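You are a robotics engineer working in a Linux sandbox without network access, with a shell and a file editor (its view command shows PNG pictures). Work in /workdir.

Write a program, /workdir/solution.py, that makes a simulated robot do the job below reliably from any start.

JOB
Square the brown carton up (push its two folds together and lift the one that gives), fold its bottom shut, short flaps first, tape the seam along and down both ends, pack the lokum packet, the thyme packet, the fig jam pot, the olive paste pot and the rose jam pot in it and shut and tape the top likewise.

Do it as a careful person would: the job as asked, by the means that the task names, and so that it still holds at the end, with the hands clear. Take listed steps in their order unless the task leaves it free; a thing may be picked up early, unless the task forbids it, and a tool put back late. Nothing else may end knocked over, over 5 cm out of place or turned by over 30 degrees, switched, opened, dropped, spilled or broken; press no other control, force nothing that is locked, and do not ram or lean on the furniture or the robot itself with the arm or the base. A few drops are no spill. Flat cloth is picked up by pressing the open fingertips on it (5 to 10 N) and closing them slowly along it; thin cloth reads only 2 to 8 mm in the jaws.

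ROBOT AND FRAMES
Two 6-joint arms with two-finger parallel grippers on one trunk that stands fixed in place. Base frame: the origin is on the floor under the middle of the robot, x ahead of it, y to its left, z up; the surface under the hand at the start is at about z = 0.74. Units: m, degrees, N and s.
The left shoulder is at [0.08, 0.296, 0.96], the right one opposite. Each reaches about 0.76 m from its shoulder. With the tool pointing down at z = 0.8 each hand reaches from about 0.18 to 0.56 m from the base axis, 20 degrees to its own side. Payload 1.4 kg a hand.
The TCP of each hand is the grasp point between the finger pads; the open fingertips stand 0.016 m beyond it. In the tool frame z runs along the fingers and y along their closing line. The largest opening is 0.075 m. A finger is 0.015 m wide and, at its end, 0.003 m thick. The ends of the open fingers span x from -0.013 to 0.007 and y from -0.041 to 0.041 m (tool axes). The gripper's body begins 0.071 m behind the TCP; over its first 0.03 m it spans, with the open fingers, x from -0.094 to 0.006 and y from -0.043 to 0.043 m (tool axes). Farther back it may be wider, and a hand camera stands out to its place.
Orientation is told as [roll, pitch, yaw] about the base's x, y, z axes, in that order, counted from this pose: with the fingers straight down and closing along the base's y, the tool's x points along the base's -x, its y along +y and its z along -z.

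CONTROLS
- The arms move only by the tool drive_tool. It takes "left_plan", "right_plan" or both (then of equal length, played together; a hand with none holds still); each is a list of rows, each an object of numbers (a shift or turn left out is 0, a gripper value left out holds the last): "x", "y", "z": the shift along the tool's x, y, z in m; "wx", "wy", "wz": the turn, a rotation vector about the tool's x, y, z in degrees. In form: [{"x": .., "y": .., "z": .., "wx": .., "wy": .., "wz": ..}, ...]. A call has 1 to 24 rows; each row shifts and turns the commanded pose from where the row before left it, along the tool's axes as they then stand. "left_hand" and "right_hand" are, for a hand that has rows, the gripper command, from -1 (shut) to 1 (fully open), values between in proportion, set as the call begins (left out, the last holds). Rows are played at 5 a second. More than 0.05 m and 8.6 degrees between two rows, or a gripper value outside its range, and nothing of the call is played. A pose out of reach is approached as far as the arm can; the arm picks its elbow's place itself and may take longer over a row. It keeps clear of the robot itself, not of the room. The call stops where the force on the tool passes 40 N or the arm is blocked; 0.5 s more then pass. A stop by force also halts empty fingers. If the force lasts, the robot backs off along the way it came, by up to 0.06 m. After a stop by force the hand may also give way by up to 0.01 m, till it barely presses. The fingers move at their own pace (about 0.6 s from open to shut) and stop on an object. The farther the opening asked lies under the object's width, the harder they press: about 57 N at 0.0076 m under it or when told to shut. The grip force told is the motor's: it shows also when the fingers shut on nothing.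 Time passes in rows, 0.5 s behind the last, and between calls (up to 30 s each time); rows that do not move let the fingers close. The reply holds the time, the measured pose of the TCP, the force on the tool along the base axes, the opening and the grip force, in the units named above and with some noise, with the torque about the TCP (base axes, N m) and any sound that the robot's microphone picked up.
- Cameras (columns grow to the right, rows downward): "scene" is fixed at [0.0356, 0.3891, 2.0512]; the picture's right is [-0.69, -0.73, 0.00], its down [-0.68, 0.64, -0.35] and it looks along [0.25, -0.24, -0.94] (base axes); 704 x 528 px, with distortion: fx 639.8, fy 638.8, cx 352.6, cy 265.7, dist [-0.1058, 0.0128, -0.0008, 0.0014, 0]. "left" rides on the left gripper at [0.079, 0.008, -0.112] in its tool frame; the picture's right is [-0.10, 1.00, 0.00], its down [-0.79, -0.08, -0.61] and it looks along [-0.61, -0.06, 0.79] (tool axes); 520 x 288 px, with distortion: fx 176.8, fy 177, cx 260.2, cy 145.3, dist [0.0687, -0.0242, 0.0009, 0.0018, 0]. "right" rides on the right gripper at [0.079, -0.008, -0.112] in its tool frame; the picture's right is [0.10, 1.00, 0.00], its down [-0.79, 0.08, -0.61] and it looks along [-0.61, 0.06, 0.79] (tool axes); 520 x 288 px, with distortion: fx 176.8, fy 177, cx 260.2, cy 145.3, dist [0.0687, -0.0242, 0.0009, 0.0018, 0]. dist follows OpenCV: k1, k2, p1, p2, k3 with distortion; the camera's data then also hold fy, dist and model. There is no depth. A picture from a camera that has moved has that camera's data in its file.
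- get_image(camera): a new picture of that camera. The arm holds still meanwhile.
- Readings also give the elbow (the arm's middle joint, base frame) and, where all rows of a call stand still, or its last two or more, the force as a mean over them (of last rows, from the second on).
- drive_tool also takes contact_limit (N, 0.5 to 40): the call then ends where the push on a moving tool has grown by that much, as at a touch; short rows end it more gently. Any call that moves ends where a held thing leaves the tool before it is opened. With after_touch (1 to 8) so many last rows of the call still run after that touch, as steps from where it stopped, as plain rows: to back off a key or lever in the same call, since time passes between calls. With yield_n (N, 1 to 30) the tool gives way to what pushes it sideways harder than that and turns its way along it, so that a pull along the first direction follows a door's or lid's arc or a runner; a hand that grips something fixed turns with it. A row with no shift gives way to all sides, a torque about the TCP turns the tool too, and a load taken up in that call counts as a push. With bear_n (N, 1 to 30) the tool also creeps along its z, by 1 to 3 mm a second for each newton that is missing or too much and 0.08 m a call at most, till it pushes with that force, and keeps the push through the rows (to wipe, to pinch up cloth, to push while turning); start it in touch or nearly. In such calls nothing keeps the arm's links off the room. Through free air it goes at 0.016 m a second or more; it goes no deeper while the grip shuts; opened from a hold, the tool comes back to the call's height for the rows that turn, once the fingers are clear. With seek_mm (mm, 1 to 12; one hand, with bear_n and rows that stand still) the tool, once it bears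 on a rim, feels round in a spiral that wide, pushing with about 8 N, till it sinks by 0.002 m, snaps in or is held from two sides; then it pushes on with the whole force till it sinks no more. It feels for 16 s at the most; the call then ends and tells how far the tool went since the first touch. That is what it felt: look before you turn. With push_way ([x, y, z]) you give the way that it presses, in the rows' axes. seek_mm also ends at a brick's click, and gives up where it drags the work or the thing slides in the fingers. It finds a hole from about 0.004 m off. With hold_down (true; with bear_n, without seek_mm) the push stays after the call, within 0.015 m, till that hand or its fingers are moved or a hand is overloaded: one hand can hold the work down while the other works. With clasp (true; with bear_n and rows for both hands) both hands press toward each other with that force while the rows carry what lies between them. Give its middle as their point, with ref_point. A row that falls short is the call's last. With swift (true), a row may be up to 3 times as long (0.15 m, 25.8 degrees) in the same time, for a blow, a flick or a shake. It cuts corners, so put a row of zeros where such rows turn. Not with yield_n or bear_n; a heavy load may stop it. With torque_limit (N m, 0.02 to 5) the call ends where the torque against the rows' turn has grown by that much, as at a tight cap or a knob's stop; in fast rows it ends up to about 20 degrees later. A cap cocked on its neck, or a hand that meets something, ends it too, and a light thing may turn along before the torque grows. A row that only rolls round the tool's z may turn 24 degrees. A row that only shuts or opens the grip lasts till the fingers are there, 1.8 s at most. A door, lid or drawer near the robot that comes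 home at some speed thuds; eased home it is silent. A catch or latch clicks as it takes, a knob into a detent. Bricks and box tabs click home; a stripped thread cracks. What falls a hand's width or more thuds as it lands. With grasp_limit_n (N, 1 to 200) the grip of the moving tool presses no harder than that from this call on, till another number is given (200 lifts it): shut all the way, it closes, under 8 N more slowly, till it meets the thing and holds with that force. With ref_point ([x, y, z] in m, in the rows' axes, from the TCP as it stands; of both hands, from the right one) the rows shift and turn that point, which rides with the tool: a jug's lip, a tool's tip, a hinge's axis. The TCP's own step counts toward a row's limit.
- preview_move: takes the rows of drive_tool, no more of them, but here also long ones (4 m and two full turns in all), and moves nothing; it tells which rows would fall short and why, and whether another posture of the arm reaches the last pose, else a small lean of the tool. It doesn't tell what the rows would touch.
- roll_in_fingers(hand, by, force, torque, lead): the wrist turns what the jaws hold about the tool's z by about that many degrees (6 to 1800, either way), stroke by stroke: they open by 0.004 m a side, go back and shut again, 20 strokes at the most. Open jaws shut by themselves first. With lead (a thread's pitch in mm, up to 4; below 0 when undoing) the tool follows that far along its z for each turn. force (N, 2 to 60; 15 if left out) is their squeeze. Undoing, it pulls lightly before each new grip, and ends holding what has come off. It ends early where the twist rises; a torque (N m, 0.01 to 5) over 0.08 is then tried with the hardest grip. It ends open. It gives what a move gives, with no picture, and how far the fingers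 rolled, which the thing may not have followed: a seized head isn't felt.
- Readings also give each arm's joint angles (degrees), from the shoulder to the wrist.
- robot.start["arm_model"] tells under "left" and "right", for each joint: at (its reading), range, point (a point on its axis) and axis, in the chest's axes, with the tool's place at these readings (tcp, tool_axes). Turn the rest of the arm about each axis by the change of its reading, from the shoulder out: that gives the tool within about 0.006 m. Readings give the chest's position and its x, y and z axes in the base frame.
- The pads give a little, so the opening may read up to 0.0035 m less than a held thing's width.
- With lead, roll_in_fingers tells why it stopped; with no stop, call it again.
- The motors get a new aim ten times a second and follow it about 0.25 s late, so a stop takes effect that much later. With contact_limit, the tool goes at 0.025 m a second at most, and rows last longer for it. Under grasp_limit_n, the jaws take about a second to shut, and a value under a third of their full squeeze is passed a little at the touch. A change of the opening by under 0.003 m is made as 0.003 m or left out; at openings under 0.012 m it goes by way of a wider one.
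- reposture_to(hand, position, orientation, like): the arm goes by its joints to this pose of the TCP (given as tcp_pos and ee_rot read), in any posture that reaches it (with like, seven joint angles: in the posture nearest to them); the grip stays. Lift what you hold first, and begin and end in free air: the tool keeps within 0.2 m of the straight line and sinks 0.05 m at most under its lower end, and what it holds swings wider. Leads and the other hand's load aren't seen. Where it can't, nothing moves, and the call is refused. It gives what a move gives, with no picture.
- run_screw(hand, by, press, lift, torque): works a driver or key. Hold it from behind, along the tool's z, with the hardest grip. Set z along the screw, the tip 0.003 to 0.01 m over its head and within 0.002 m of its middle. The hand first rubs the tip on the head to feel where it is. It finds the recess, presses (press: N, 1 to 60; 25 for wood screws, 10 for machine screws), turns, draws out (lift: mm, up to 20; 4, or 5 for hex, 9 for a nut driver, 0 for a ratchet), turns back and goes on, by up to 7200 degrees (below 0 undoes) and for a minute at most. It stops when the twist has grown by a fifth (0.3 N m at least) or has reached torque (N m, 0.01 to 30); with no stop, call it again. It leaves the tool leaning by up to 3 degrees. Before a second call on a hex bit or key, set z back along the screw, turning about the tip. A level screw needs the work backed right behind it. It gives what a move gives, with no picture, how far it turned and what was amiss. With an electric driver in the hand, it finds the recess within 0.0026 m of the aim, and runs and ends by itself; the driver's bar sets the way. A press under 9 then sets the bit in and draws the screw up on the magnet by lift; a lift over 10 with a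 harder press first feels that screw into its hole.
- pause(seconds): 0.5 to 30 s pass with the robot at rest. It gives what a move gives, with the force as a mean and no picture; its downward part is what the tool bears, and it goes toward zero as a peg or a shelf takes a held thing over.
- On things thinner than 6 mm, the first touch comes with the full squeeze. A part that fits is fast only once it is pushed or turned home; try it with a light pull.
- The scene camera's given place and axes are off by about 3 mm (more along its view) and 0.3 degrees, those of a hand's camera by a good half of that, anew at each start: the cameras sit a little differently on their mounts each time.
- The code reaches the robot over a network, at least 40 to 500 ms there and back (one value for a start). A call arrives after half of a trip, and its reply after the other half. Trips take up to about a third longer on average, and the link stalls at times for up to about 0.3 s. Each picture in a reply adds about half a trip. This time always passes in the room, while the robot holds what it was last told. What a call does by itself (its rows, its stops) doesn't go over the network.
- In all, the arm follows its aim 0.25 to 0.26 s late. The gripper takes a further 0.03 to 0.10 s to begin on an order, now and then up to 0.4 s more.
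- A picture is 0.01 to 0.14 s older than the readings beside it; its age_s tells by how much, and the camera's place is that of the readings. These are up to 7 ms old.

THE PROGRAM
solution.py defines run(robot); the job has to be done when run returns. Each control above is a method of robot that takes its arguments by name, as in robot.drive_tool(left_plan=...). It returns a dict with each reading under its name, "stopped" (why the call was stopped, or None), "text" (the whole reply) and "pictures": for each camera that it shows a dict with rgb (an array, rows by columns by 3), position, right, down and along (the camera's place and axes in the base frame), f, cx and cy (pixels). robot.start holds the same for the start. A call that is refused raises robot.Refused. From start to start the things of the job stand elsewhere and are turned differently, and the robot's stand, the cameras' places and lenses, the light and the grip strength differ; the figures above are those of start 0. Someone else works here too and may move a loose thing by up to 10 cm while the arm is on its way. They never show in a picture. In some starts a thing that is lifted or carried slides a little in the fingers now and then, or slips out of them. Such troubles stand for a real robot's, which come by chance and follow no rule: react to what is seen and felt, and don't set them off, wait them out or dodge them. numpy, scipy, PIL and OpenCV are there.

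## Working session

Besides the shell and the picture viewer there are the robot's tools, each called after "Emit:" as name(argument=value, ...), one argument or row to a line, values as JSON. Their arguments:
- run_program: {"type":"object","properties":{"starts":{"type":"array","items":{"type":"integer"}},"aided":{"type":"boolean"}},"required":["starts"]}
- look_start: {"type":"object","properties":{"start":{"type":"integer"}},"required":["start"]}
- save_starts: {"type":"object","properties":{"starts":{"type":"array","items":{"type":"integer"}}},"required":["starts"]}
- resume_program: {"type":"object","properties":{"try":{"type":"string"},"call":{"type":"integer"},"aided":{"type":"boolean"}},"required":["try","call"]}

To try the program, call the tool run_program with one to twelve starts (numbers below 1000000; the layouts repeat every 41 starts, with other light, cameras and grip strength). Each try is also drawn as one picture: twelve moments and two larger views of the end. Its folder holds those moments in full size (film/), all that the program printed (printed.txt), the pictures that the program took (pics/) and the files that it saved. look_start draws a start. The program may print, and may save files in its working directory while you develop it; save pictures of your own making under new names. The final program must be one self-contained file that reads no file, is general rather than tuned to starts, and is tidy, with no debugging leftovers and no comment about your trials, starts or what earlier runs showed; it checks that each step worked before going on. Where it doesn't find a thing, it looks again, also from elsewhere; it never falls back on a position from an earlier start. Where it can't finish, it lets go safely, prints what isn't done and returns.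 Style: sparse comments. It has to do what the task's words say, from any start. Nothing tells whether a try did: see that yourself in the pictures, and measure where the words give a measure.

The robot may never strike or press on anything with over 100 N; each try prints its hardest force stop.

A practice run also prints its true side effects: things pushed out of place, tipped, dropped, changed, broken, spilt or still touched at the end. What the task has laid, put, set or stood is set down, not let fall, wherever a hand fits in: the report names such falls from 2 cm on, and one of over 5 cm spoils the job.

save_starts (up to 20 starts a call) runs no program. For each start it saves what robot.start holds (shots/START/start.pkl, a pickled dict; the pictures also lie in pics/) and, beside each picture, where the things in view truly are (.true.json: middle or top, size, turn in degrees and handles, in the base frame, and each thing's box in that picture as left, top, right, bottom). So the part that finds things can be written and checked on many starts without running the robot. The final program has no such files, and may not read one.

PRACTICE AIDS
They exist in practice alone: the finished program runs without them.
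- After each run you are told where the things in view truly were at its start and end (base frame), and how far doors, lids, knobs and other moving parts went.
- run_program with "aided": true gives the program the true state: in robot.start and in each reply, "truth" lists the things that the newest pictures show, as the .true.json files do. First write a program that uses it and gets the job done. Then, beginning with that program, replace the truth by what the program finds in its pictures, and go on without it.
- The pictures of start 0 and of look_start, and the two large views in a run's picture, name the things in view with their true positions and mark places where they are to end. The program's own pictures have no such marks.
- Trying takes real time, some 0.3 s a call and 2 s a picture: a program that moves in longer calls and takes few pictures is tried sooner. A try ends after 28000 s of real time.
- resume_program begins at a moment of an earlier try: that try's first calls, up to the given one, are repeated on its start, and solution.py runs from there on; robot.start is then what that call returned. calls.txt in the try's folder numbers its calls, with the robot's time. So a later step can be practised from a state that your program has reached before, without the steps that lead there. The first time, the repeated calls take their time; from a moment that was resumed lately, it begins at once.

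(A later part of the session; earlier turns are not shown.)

```bash
cd /workdir; cat core.py carton.py plan.py
```

```text
import numpy as np
import cv2
from scipy import ndimage as ndi
from scipy.optimize import least_squares
from scipy.spatial.transform import Rotation

X, Y, Z = np.eye(3)
TABLE = 0.74
SIDE = {'left': 1, 'right': -1}


class Trouble(Exception):
    pass


def V(*a):
    return np.array(a, float)


def unit(v):
    return np.asarray(v, float) / np.linalg.norm(v)


def sind(a):
    return np.sin(np.radians(a))


def cosd(a):
    return np.cos(np.radians(a))


def wrap(a, period=360):
    return (a + period / 2) % period - period / 2


def heading(v):
    return np.degrees(np.arctan2(v[1], v[0]))


def turn(v):
    return cv2.Rodrigues(np.radians(np.asarray(v, float)))[0]


def turn_of(R):
    return Rotation.from_matrix(R).as_rotvec(degrees=True)


def rx(a):
    c, s = cosd(a), sind(a)
    return np.array([[1, 0, 0], [0, c, -s], [0, s, c]])


def ry(a):
    c, s = cosd(a), sind(a)
    return np.array([[c, 0, s], [0, 1, 0], [-s, 0, c]])


def rz(a):
    c, s = cosd(a), sind(a)
    return np.array([[c, -s, 0], [s, c, 0], [0, 0, 1]])


def axes(z, x=None, y=None):
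    z = unit(z)
    if y is None:
        y = np.cross(z, x)
    y = unit(y - z * np.dot(y, z))
    return np.column_stack([np.cross(y, z), y, z])


class Pose:
    def __init__(self, p=(0, 0, 0), R=np.eye(3)):
        self.p, self.R = np.array(p, float), np.array(R, float)

    def __matmul__(self, other):
        if isinstance(other, Pose):
            return Pose(self.p + self.R @ other.p, self.R @ other.R)
        return np.asarray(other, float) @ self.R.T + self.p

    def __add__(self, shift):
        return Pose(self.p + shift, self.R)

    def __sub__(self, shift):
        return Pose(self.p - shift, self.R)

    def inv(self):
        return Pose(-self.R.T @ self.p, self.R.T)

    def toward(self, other, t):
        return Pose(self.p + t * (other.p - self.p), self.R @ turn(t * turn_of(self.R.T @ other.R)))

    def gap(self, other):
        return np.linalg.norm(self.p - other.p), np.linalg.norm(turn_of(self.R.T @ other.R))


# ---------------------------------------------------------------- arms

DOWN = np.diag([-1.0, 1.0, -1.0])
TIP = V(-0.003, 0, 0.016)
WRIST_TO_TCP = V(0.044, 0, 0.1664)
UPPER, FORE = 0.264, V(0.245, 0, 0.06)
LOW, HIGH = V(-148, -88, 2, -88, 2, -118), V(173, 118, 175, 88, 178, 118)
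STIFFNESS = V(80, 80, 80, 10, 10, 10)
FRICTION = V(0.35, 0.6, 0.45, 0.42, 0.5, 0.42)
WEIGHTS = V(14.4, 9.6, 4.6, 3.9, 7.8)
FLEX, PLAY, LAG = V(0, 0.045, 0.01, 0.27, 0.25, 0.27), V(0, 0, 0, 0.17, 0.13, 0.1), V(0.15, 0.05, 0, 0, 0.05, 0.04)
# Joint offsets, the base's tilt and shift, and the camera's turn and shift on its mount.
ARM_SPREAD = V(0.7, 1, 1, 4, 2, 2, 0.5, 0.5, 0.012, 0.008, 0.008, 0.17, 0.17, 0.17, 0.002, 0.002, 0.002)


def tip_at(p, R, tip=TIP):
    return Pose(p - R @ tip, R)


def chain(hand, q):
    """The tool's pose, and each joint's point and axis."""
    s = SIDE[hand]
    A = rz(-s * q[0])
    base = V(0.06, 0.3 * s, 0.96)
    shoulder = base + 0.02 * A[:, 0]
    elbow = shoulder + A @ ry(q[1]) @ V(0, 0, UPPER)
    knuckle = elbow + A @ ry(q[1] + q[2] - 90) @ FORE
    B = A @ ry(q[1] + q[2] + q[3] - 180)
    wrist = knuckle - 0.074 * B[:, 2]
    R = B @ rx(s * (q[4] - 90)) @ rz(s * q[5]) @ DOWN
    points = np.array([base, shoulder, elbow, knuckle, wrist, wrist])
    spins = np.array([-s * Z, A[:, 1], A[:, 1], A[:, 1], s * B[:, 0], -s * R[:, 2]])
    return Pose(wrist + R @ WRIST_TO_TCP, R), points, spins


def forward(hand, q):
    return chain(hand, q)[0]


def solve(hand, pose):
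    """The joint angles for a pose, and the degrees left to the nearest limit."""
    s = SIDE[hand]
    w = pose.p - pose.R @ WRIST_TO_TCP - V(0.06, 0.3 * s, 0.96)
    swing = heading(w)
    M = rz(-swing) @ pose.R @ DOWN
    pitch = np.degrees(np.arctan2(M[0, 2], M[2, 2]))
    lean = -np.degrees(np.arcsin(np.clip(M[1, 2], -1, 1)))
    roll = np.degrees(np.arctan2(M[1, 0], M[1, 1]))
    r = np.hypot(w[0], w[1]) - 0.02 + 0.074 * sind(pitch)
    h = w[2] + 0.074 * cosd(pitch)
    d, fore = np.hypot(r, h), np.linalg.norm(FORE)

    def corner(a, b, c):
        return np.degrees(np.arccos(np.clip((a * a + b * b - c * c) / (2 * a * b), -1, 1)))

    elbow = 180 - corner(UPPER, fore, d) + heading(FORE[[0, 2]])
    shoulder = np.degrees(np.arctan2(r, h)) - corner(UPPER, d, fore)
    q = V(-s * swing, shoulder, elbow, wrap(pitch + 180 - shoulder - elbow), 90 + s * lean, s * roll)
    return q, min((q - LOW).min(), (HIGH - q).min(), (0.509 - d) * 500)


def torques(hand, q, force, at=TIP):
    pose, points, spins = chain(hand, q)
    return np.cross(spins, pose @ at - points) @ force


def own_weight(hand, q):
    pose, points, spins = chain(hand, q)
    centres = np.vstack([(points[1:4] + points[2:5]) / 2, points[4], pose @ V(-0.04, 0, -0.09)])
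    levers = centres[:, None] - points
    return WEIGHTS @ (np.tri(5, 6, 1) * (spins[:, 1] * levers[..., 0] - spins[:, 0] * levers[..., 1]))


class Aim:
    """A true pose of the tool, with the force that its point `at` is to exert."""

    def __init__(self, pose, force=(0, 0, 0), at=TIP):
        self.pose, self.force, self.at = pose, np.array(force, float), at


class Arm:
    def __init__(self, hand):
        self.hand = hand
        self.errors = np.zeros(len(ARM_SPREAD))
        self.base = Pose()
        self.q = self.load = None
        self.lag = np.zeros(6)
        self.aim = Aim(Pose())

    def calibrate(self, errors):
        self.errors = errors
        foot = V(0.06, 0.3 * SIDE[self.hand], 0.96)
        self.base = Pose(foot + errors[8:11], turn([*errors[6:8], 0])) @ Pose(-foot)

    def read(self, reply):
        rot = Rotation.from_euler('xyz', reply[self.hand + '_ee_rot'], degrees=True).as_matrix()
        self.said = Pose(reply[self.hand + '_tcp_pos'], rot @ DOWN)
        q = np.delete(np.array(reply[self.hand + '_joint angles'], float), 2)
        if self.q is not None:
            self.lag = np.clip(self.lag + q - self.q, -LAG, LAG)
        self.q = q
        self.width = reply[self.hand + '_gripper_width']
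        self.felt = np.array(reply[self.hand + '_ft_force'])

    def solve(self, pose):
        return solve(self.hand, self.base.inv() @ pose)[0]

    def forward(self, q):
        return self.base @ forward(self.hand, q)

    def effort(self, q, aim):
        """The joints' torques for the aim's force and for what the hand holds."""
        torque = torques(self.hand, q, aim.force, aim.at)
        return torque + torques(self.hand, q, self.load[0] * Z, self.load[1]) if self.load else torque

    def give(self, q, effort):
        """How far the links stand off the motors under load."""
        torque = own_weight(self.hand, q) - effort
        return FLEX * torque + PLAY * np.tanh(torque / 0.1)

    @property
    def joints(self):
        return self.q + self.errors[:6] - self.lag + self.give(self.q, self.effort(self.q, self.aim))

    @property
    def pose(self):
        return self.forward(self.joints)

    @property
    def tip(self):
        return self.pose @ TIP

    def restart(self):
        self.sent = self.said
        self.aim = Aim(Pose())
        self.aim = Aim(self.pose)
        self.wanted = self.q.copy()
        self.drag = np.zeros(6)
        self.trim = np.zeros(6)

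    def command(self, aim, wanted, drag):
        """The motors' pose for an aim: offsets, friction and give are allowed for."""
        true = self.solve(aim.pose)
        effort = self.effort(true, aim)
        q = true - self.errors[:6] - self.give(true, effort)
        drag = np.clip(drag + 2 * (q - wanted), -FRICTION, FRICTION)
        motors = np.clip(q + drag + self.trim + np.degrees(effort / STIFFNESS), LOW + 0.5, HIGH - 0.5)
        motors[2] = max(motors[2], 31)
        return forward(self.hand, motors), q, drag

    def room(self, pose):
        """Degrees left to the nearest limit."""
        q, room = solve(self.hand, self.base.inv() @ pose)
        q = q - self.errors[:6]
        return min(room + 3, (q - LOW).min(), (HIGH - q).min(), (q[2] - 31) / 2)


def row(a, b):
    step = a.inv() @ b
    return dict(zip(('x', 'y', 'z', 'wx', 'wy', 'wz'), map(float, np.r_[step.p, turn_of(step.R)])))


class Rig:
    def __init__(self, robot):
        self.robot = robot
        self.arms = {hand: Arm(hand) for hand in SIDE}
        self.left, self.right = self.arms['left'], self.arms['right']
        self.take(robot.start)
        for arm in self.arms.values():
            arm.restart()

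    def take(self, reply):
        self.reply = reply
        for arm in self.arms.values():
            arm.read(reply)

    def between(self, hand, a, b, t, joints):
        if joints:
            arm = self.arms[hand]
            pose = arm.forward((1 - t) * arm.solve(a.pose) + t * arm.solve(b.pose))
        else:
            pose = a.pose.toward(b.pose, t)
        return Aim(pose, a.force + t * (b.force - a.force), b.at if b.force.any() else a.at)

    def move(self, left=None, right=None, speed=0.15, spin=35, joints=False, wait=0, grip=None, **options):
        """Takes the hands through their aims, both in step. False if the robot stopped short."""
        ways = {hand: [a if isinstance(a, Aim) else Aim(a) for a in (way if isinstance(way, list) else [way])]
                for hand, way in (('left', left), ('right', right)) if way is not None}
        state = {hand: (self.arms[hand].aim, self.arms[hand].sent, self.arms[hand].wanted, self.arms[hand].drag)
                 for hand in ways}
        steps = []
        for k in range(len(next(iter(ways.values())))):
            count = 1
            for hand, way in ways.items():
                shift, angle = state[hand][0].pose.gap(way[k].pose)
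                push = np.linalg.norm(state[hand][0].force - way[k].force)
                count = max(count, int(np.ceil(max(5 * shift / speed, 5 * angle / spin, push / 3) - 1e-6)))
            for _ in range(12):
                now, part = state, []
                for i in range(1, count + 1):
                    new = {}
                    for hand, way in ways.items():
                        aim = self.between(hand, state[hand][0], way[k], i / count, joints)
                        new[hand] = (aim,) + self.arms[hand].command(aim, *now[hand][2:])
                    part.append(({hand: row(now[hand][1], new[hand][1]) for hand in ways}, new))
                    worst = max(max(now[hand][1].gap(new[hand][1]) / V(0.048, 8.4)) for hand in ways)
                    now = new
                    if worst > 1:
                        break
                else:
                    break
                count = int(count * 1.3) + 1
            else:
                raise Trouble('the arm has no way there')
            steps += part
            state = now
        steps += [({hand: {'x': 0.0} for hand in ways}, state)] * wait
        size = int(np.ceil(len(steps) / np.ceil(len(steps) / 24)))
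        for first in range(0, len(steps), size):
            part = steps[first:first + size]
            call = {hand + '_plan': [rows[hand] for rows, _ in part] for hand in ways}
            call.update({hand + '_hand': float(value) for hand, value in (grip or {}).items()})
            self.take(self.robot.drive_tool(**call, **options))
            if self.reply['stopped']:
                for hand in ways:
                    self.arms[hand].restart()
                return False
            if 'out of reach' in self.reply['text']:
                for hand in ways:
                    self.anchor(hand)
                return False
            for hand in ways:
                arm = self.arms[hand]
                arm.aim, arm.sent, arm.wanted, arm.drag = part[-1][1][hand]
        return True

    def anchor(self, hand):
        """Makes the motors' aim known again."""
        arm = self.arms[hand]
        pose = arm.said
        rot = Rotation.from_matrix(pose.R @ DOWN).as_euler('xyz', degrees=True)
        self.take(self.robot.reposture_to(hand=hand, position=pose.p.tolist(), orientation=rot.tolist(),
                                          like=np.insert(arm.q, 2, 0).tolist()))
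        arm.restart()
        arm.sent = pose

    def jaws(self, hand, width, force=None):
        options = {} if force is None else {'grasp_limit_n': force}
        self.move(**{hand: self.arms[hand].aim}, wait=3 if force is None else 6,
                  grip={hand: np.clip(width / 0.0375 - 1, -1, 1)}, **options)
        return self.arms[hand].width

    def settle(self, *hands):
        """In free air: takes out what is left of the joints' error."""
        for hand in hands:
            arm = self.arms[hand]
            error = arm.wanted - arm.q
            far = np.abs(error) > 0.15
            same = np.sign(error) == np.sign(arm.drag)
            arm.trim = np.clip(arm.trim + np.where(far & same, error, 0.5 * error * far), -1.5, 1.5)
            arm.drag = np.where(far, np.sign(error) * FRICTION, arm.drag)
        self.move(**{hand: self.arms[hand].aim for hand in hands}, wait=1)
from core import *

# ---------------------------------------------------------------- the carton

LONG, WIDE, HIGH_WALL, CARD, FLAP, SLOT = 0.2, 0.14, 0.102, 0.0035, 0.071, 0.003
WALLS = ('front', 'right', 'back', 'left')
ENDS = {'bottom': -1, 'top': 1}


class Carton:
    """Its axes: x along the front wall, y from bottom to top, z from the front wall to the back wall."""

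    def __init__(self, pose, angle=2.0, flaps=None):
        self.pose, self.angle = pose, angle
        self.flaps = dict(flaps or {(wall, end): 0.0 for wall in WALLS for end in ENDS})

    def plates(self):
        """Each wall and flap as a pose (z inward) and half sizes."""
        slant = V(cosd(self.angle), 0, sind(self.angle))
        corner = -(LONG * X + WIDE * slant) / 2
        out = {}
        for wall, way, length in zip(WALLS, (X, slant, -X, -slant), (LONG, WIDE, LONG, WIDE)):
            R = np.column_stack([way, Y, np.cross(way, Y)])
            middle = Pose(corner + way * length / 2 - R[:, 2] * CARD / 2, R)
            half = HIGH_WALL / 2 - (0.004 if length == WIDE else 0)
            out[wall] = (self.pose @ middle, V(length / 2, half, CARD / 2))
            for end, s in ENDS.items():
                hinge = middle @ Pose((0, s * half, 0), rx(s * self.flaps[wall, end]))
                out[wall, end] = (self.pose @ hinge @ Pose((0, s * FLAP / 2, 0)), V(length / 2 - SLOT, FLAP / 2, CARD / 2))
            corner = corner + way * length
        return out
from carton import *

# ---------------------------------------------------------------- keeping clear

TRUNK = [(Pose((0.04, 0, 0.875)), V(0.12, 0.42, 0.018)), (Pose((-0.04, 0, 1.2)), V(0.04, 0.04, 0.35))]
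TOP = (Pose((0.7, 0, TABLE - 0.5)), V(0.56, 1, 0.5))
FINGER = np.array([[-0.003, 0.002, 0.009, 0.008], [-0.008, 0.004, -0.008, 0.014], [-0.014, 0.007, -0.028, 0.02],
                   [-0.008, 0.014, -0.058, 0.018], [-0.04, 0.013, -0.052, 0.02], [-0.072, 0.013, -0.064, 0.02]])
PALM = np.array([[-0.015, 0.025, -0.085, 0.022], [-0.015, -0.025, -0.085, 0.022], [-0.072, 0.025, -0.085, 0.022],
                 [-0.072, -0.025, -0.085, 0.022], [-0.044, 0, -0.115, 0.036], [-0.044, 0, -0.1664, 0.04],
                 [0.085, 0, -0.118, 0.022], [0.035, 0, -0.115, 0.018]])
LINKS = np.array([[1 - t, t, 0, 0] for t in (0.33, 0.67, 1)] + [[0, 1 - t, t, 0] for t in (0.2, 0.4, 0.6, 0.8, 1)]
                 + [[0, 0, 0.5, 0.5]])


def hand_balls(width):
    finger = FINGER + V(0, width / 2, 0, 0)
    return np.vstack([finger, finger * V(1, -1, 1, 1), PALM])


def placed(pose, balls):
    return np.column_stack([pose @ balls[:, :3], balls[:, 3]])


def arm_balls(arm, q, balls):
    pose, points, spins = chain(arm.hand, q)
    links = np.column_stack([LINKS @ points[1:5], np.full(len(LINKS), 0.043)])
    motor = np.append(points[4] + 0.055 * SIDE[arm.hand] * spins[4], 0.036)
    return placed(arm.base, np.vstack([placed(pose, balls), links, motor]))


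def box_balls(pose, half, size=0.035):
    counts = np.ceil(half / size).astype(int)
    grid = np.meshgrid(*[((np.arange(n) + 0.5) / n * 2 - 1) * h for n, h in zip(counts, half)])
    centres = pose @ np.column_stack([part.ravel() for part in grid])
    return np.column_stack([centres, np.full(len(centres), 0.85 * np.linalg.norm(half / counts))])


class Space:
    def __init__(self, boxes, balls=None):
        self.p = np.array([pose.p for pose, _ in boxes])
        self.R = np.array([pose.R for pose, _ in boxes])
        self.half = np.array([half for _, half in boxes])
        self.balls = balls

    def clearance(self, balls):
        """For each ball, its distance to the nearest thing."""
        over = np.abs(np.einsum('nbi,bij->nbj', balls[:, None, :3] - self.p, self.R)) - self.half
        gap = (np.linalg.norm(np.maximum(over, 0), axis=2) + np.minimum(over.max(2), 0)).min(1)
        if self.balls is not None:
            apart = np.linalg.norm(balls[:, None, :3] - self.balls[:, :3], axis=2) - self.balls[:, 3]
            gap = np.minimum(gap, apart.min(1))
        return gap - balls[:, 3]


def find_way(arm, start, goal, space, balls, margin=0.02):
    """Joint angles to pass through between two postures."""
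    weight = V(1, 1, 0.8, 0.5, 0.5, 0.3)
    ends = [space.clearance(arm_balls(arm, q, balls)) for q in (start, goal)]

    def span(a, b):
        return np.linalg.norm((a - b) * weight)

    def clear(q):
        need = margin
        for end, gap in zip((start, goal), ends):
            need = np.minimum(need, gap - 0.003 + 0.001 * span(q, end))
        return (space.clearance(arm_balls(arm, q, balls)) >= need).all()

    def free(a, b):
        steps = np.linspace(a, b, int(span(a, b) / 2.5) + 2)
        return all(clear(q) for q in np.vstack([steps[2::4], steps[::4], steps[1::2]]))

    if free(start, goal):
        return [goal]
    rng = np.random.default_rng(0)
    low, high = LOW + 6 + V(0, 0, 34, 0, 0, 0), HIGH - 6
    trees = [[[start]], [[goal]]]
    for attempt in range(1500):
        mine, other = trees[attempt % 2], trees[1 - attempt % 2]
        aim = np.clip(start + rng.random() * (goal - start) + rng.normal(0, 10 + attempt / 30, 6) / weight, low, high)
        base = min(mine, key=lambda way: span(way[-1], aim))
        q = base[-1] + (aim - base[-1]) * min(1, 25 / span(base[-1], aim))
        if not clear(q) or not free(base[-1], q):
            continue
        mine.append(base + [q])
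        meet = min(other, key=lambda way: span(way[-1], q))
        if free(q, meet[-1]):
            way = mine[-1] + meet[::-1]
            way = way[::-1] if attempt % 2 else way
            short = []
            while len(way) > 1:
                way = way[next(k for k in range(len(way) - 1, 0, -1) if k == 1 or free(way[0], way[k])):]
                short.append(way[0])
            return short
    raise Trouble(f'the {arm.hand} arm finds no free way')
```

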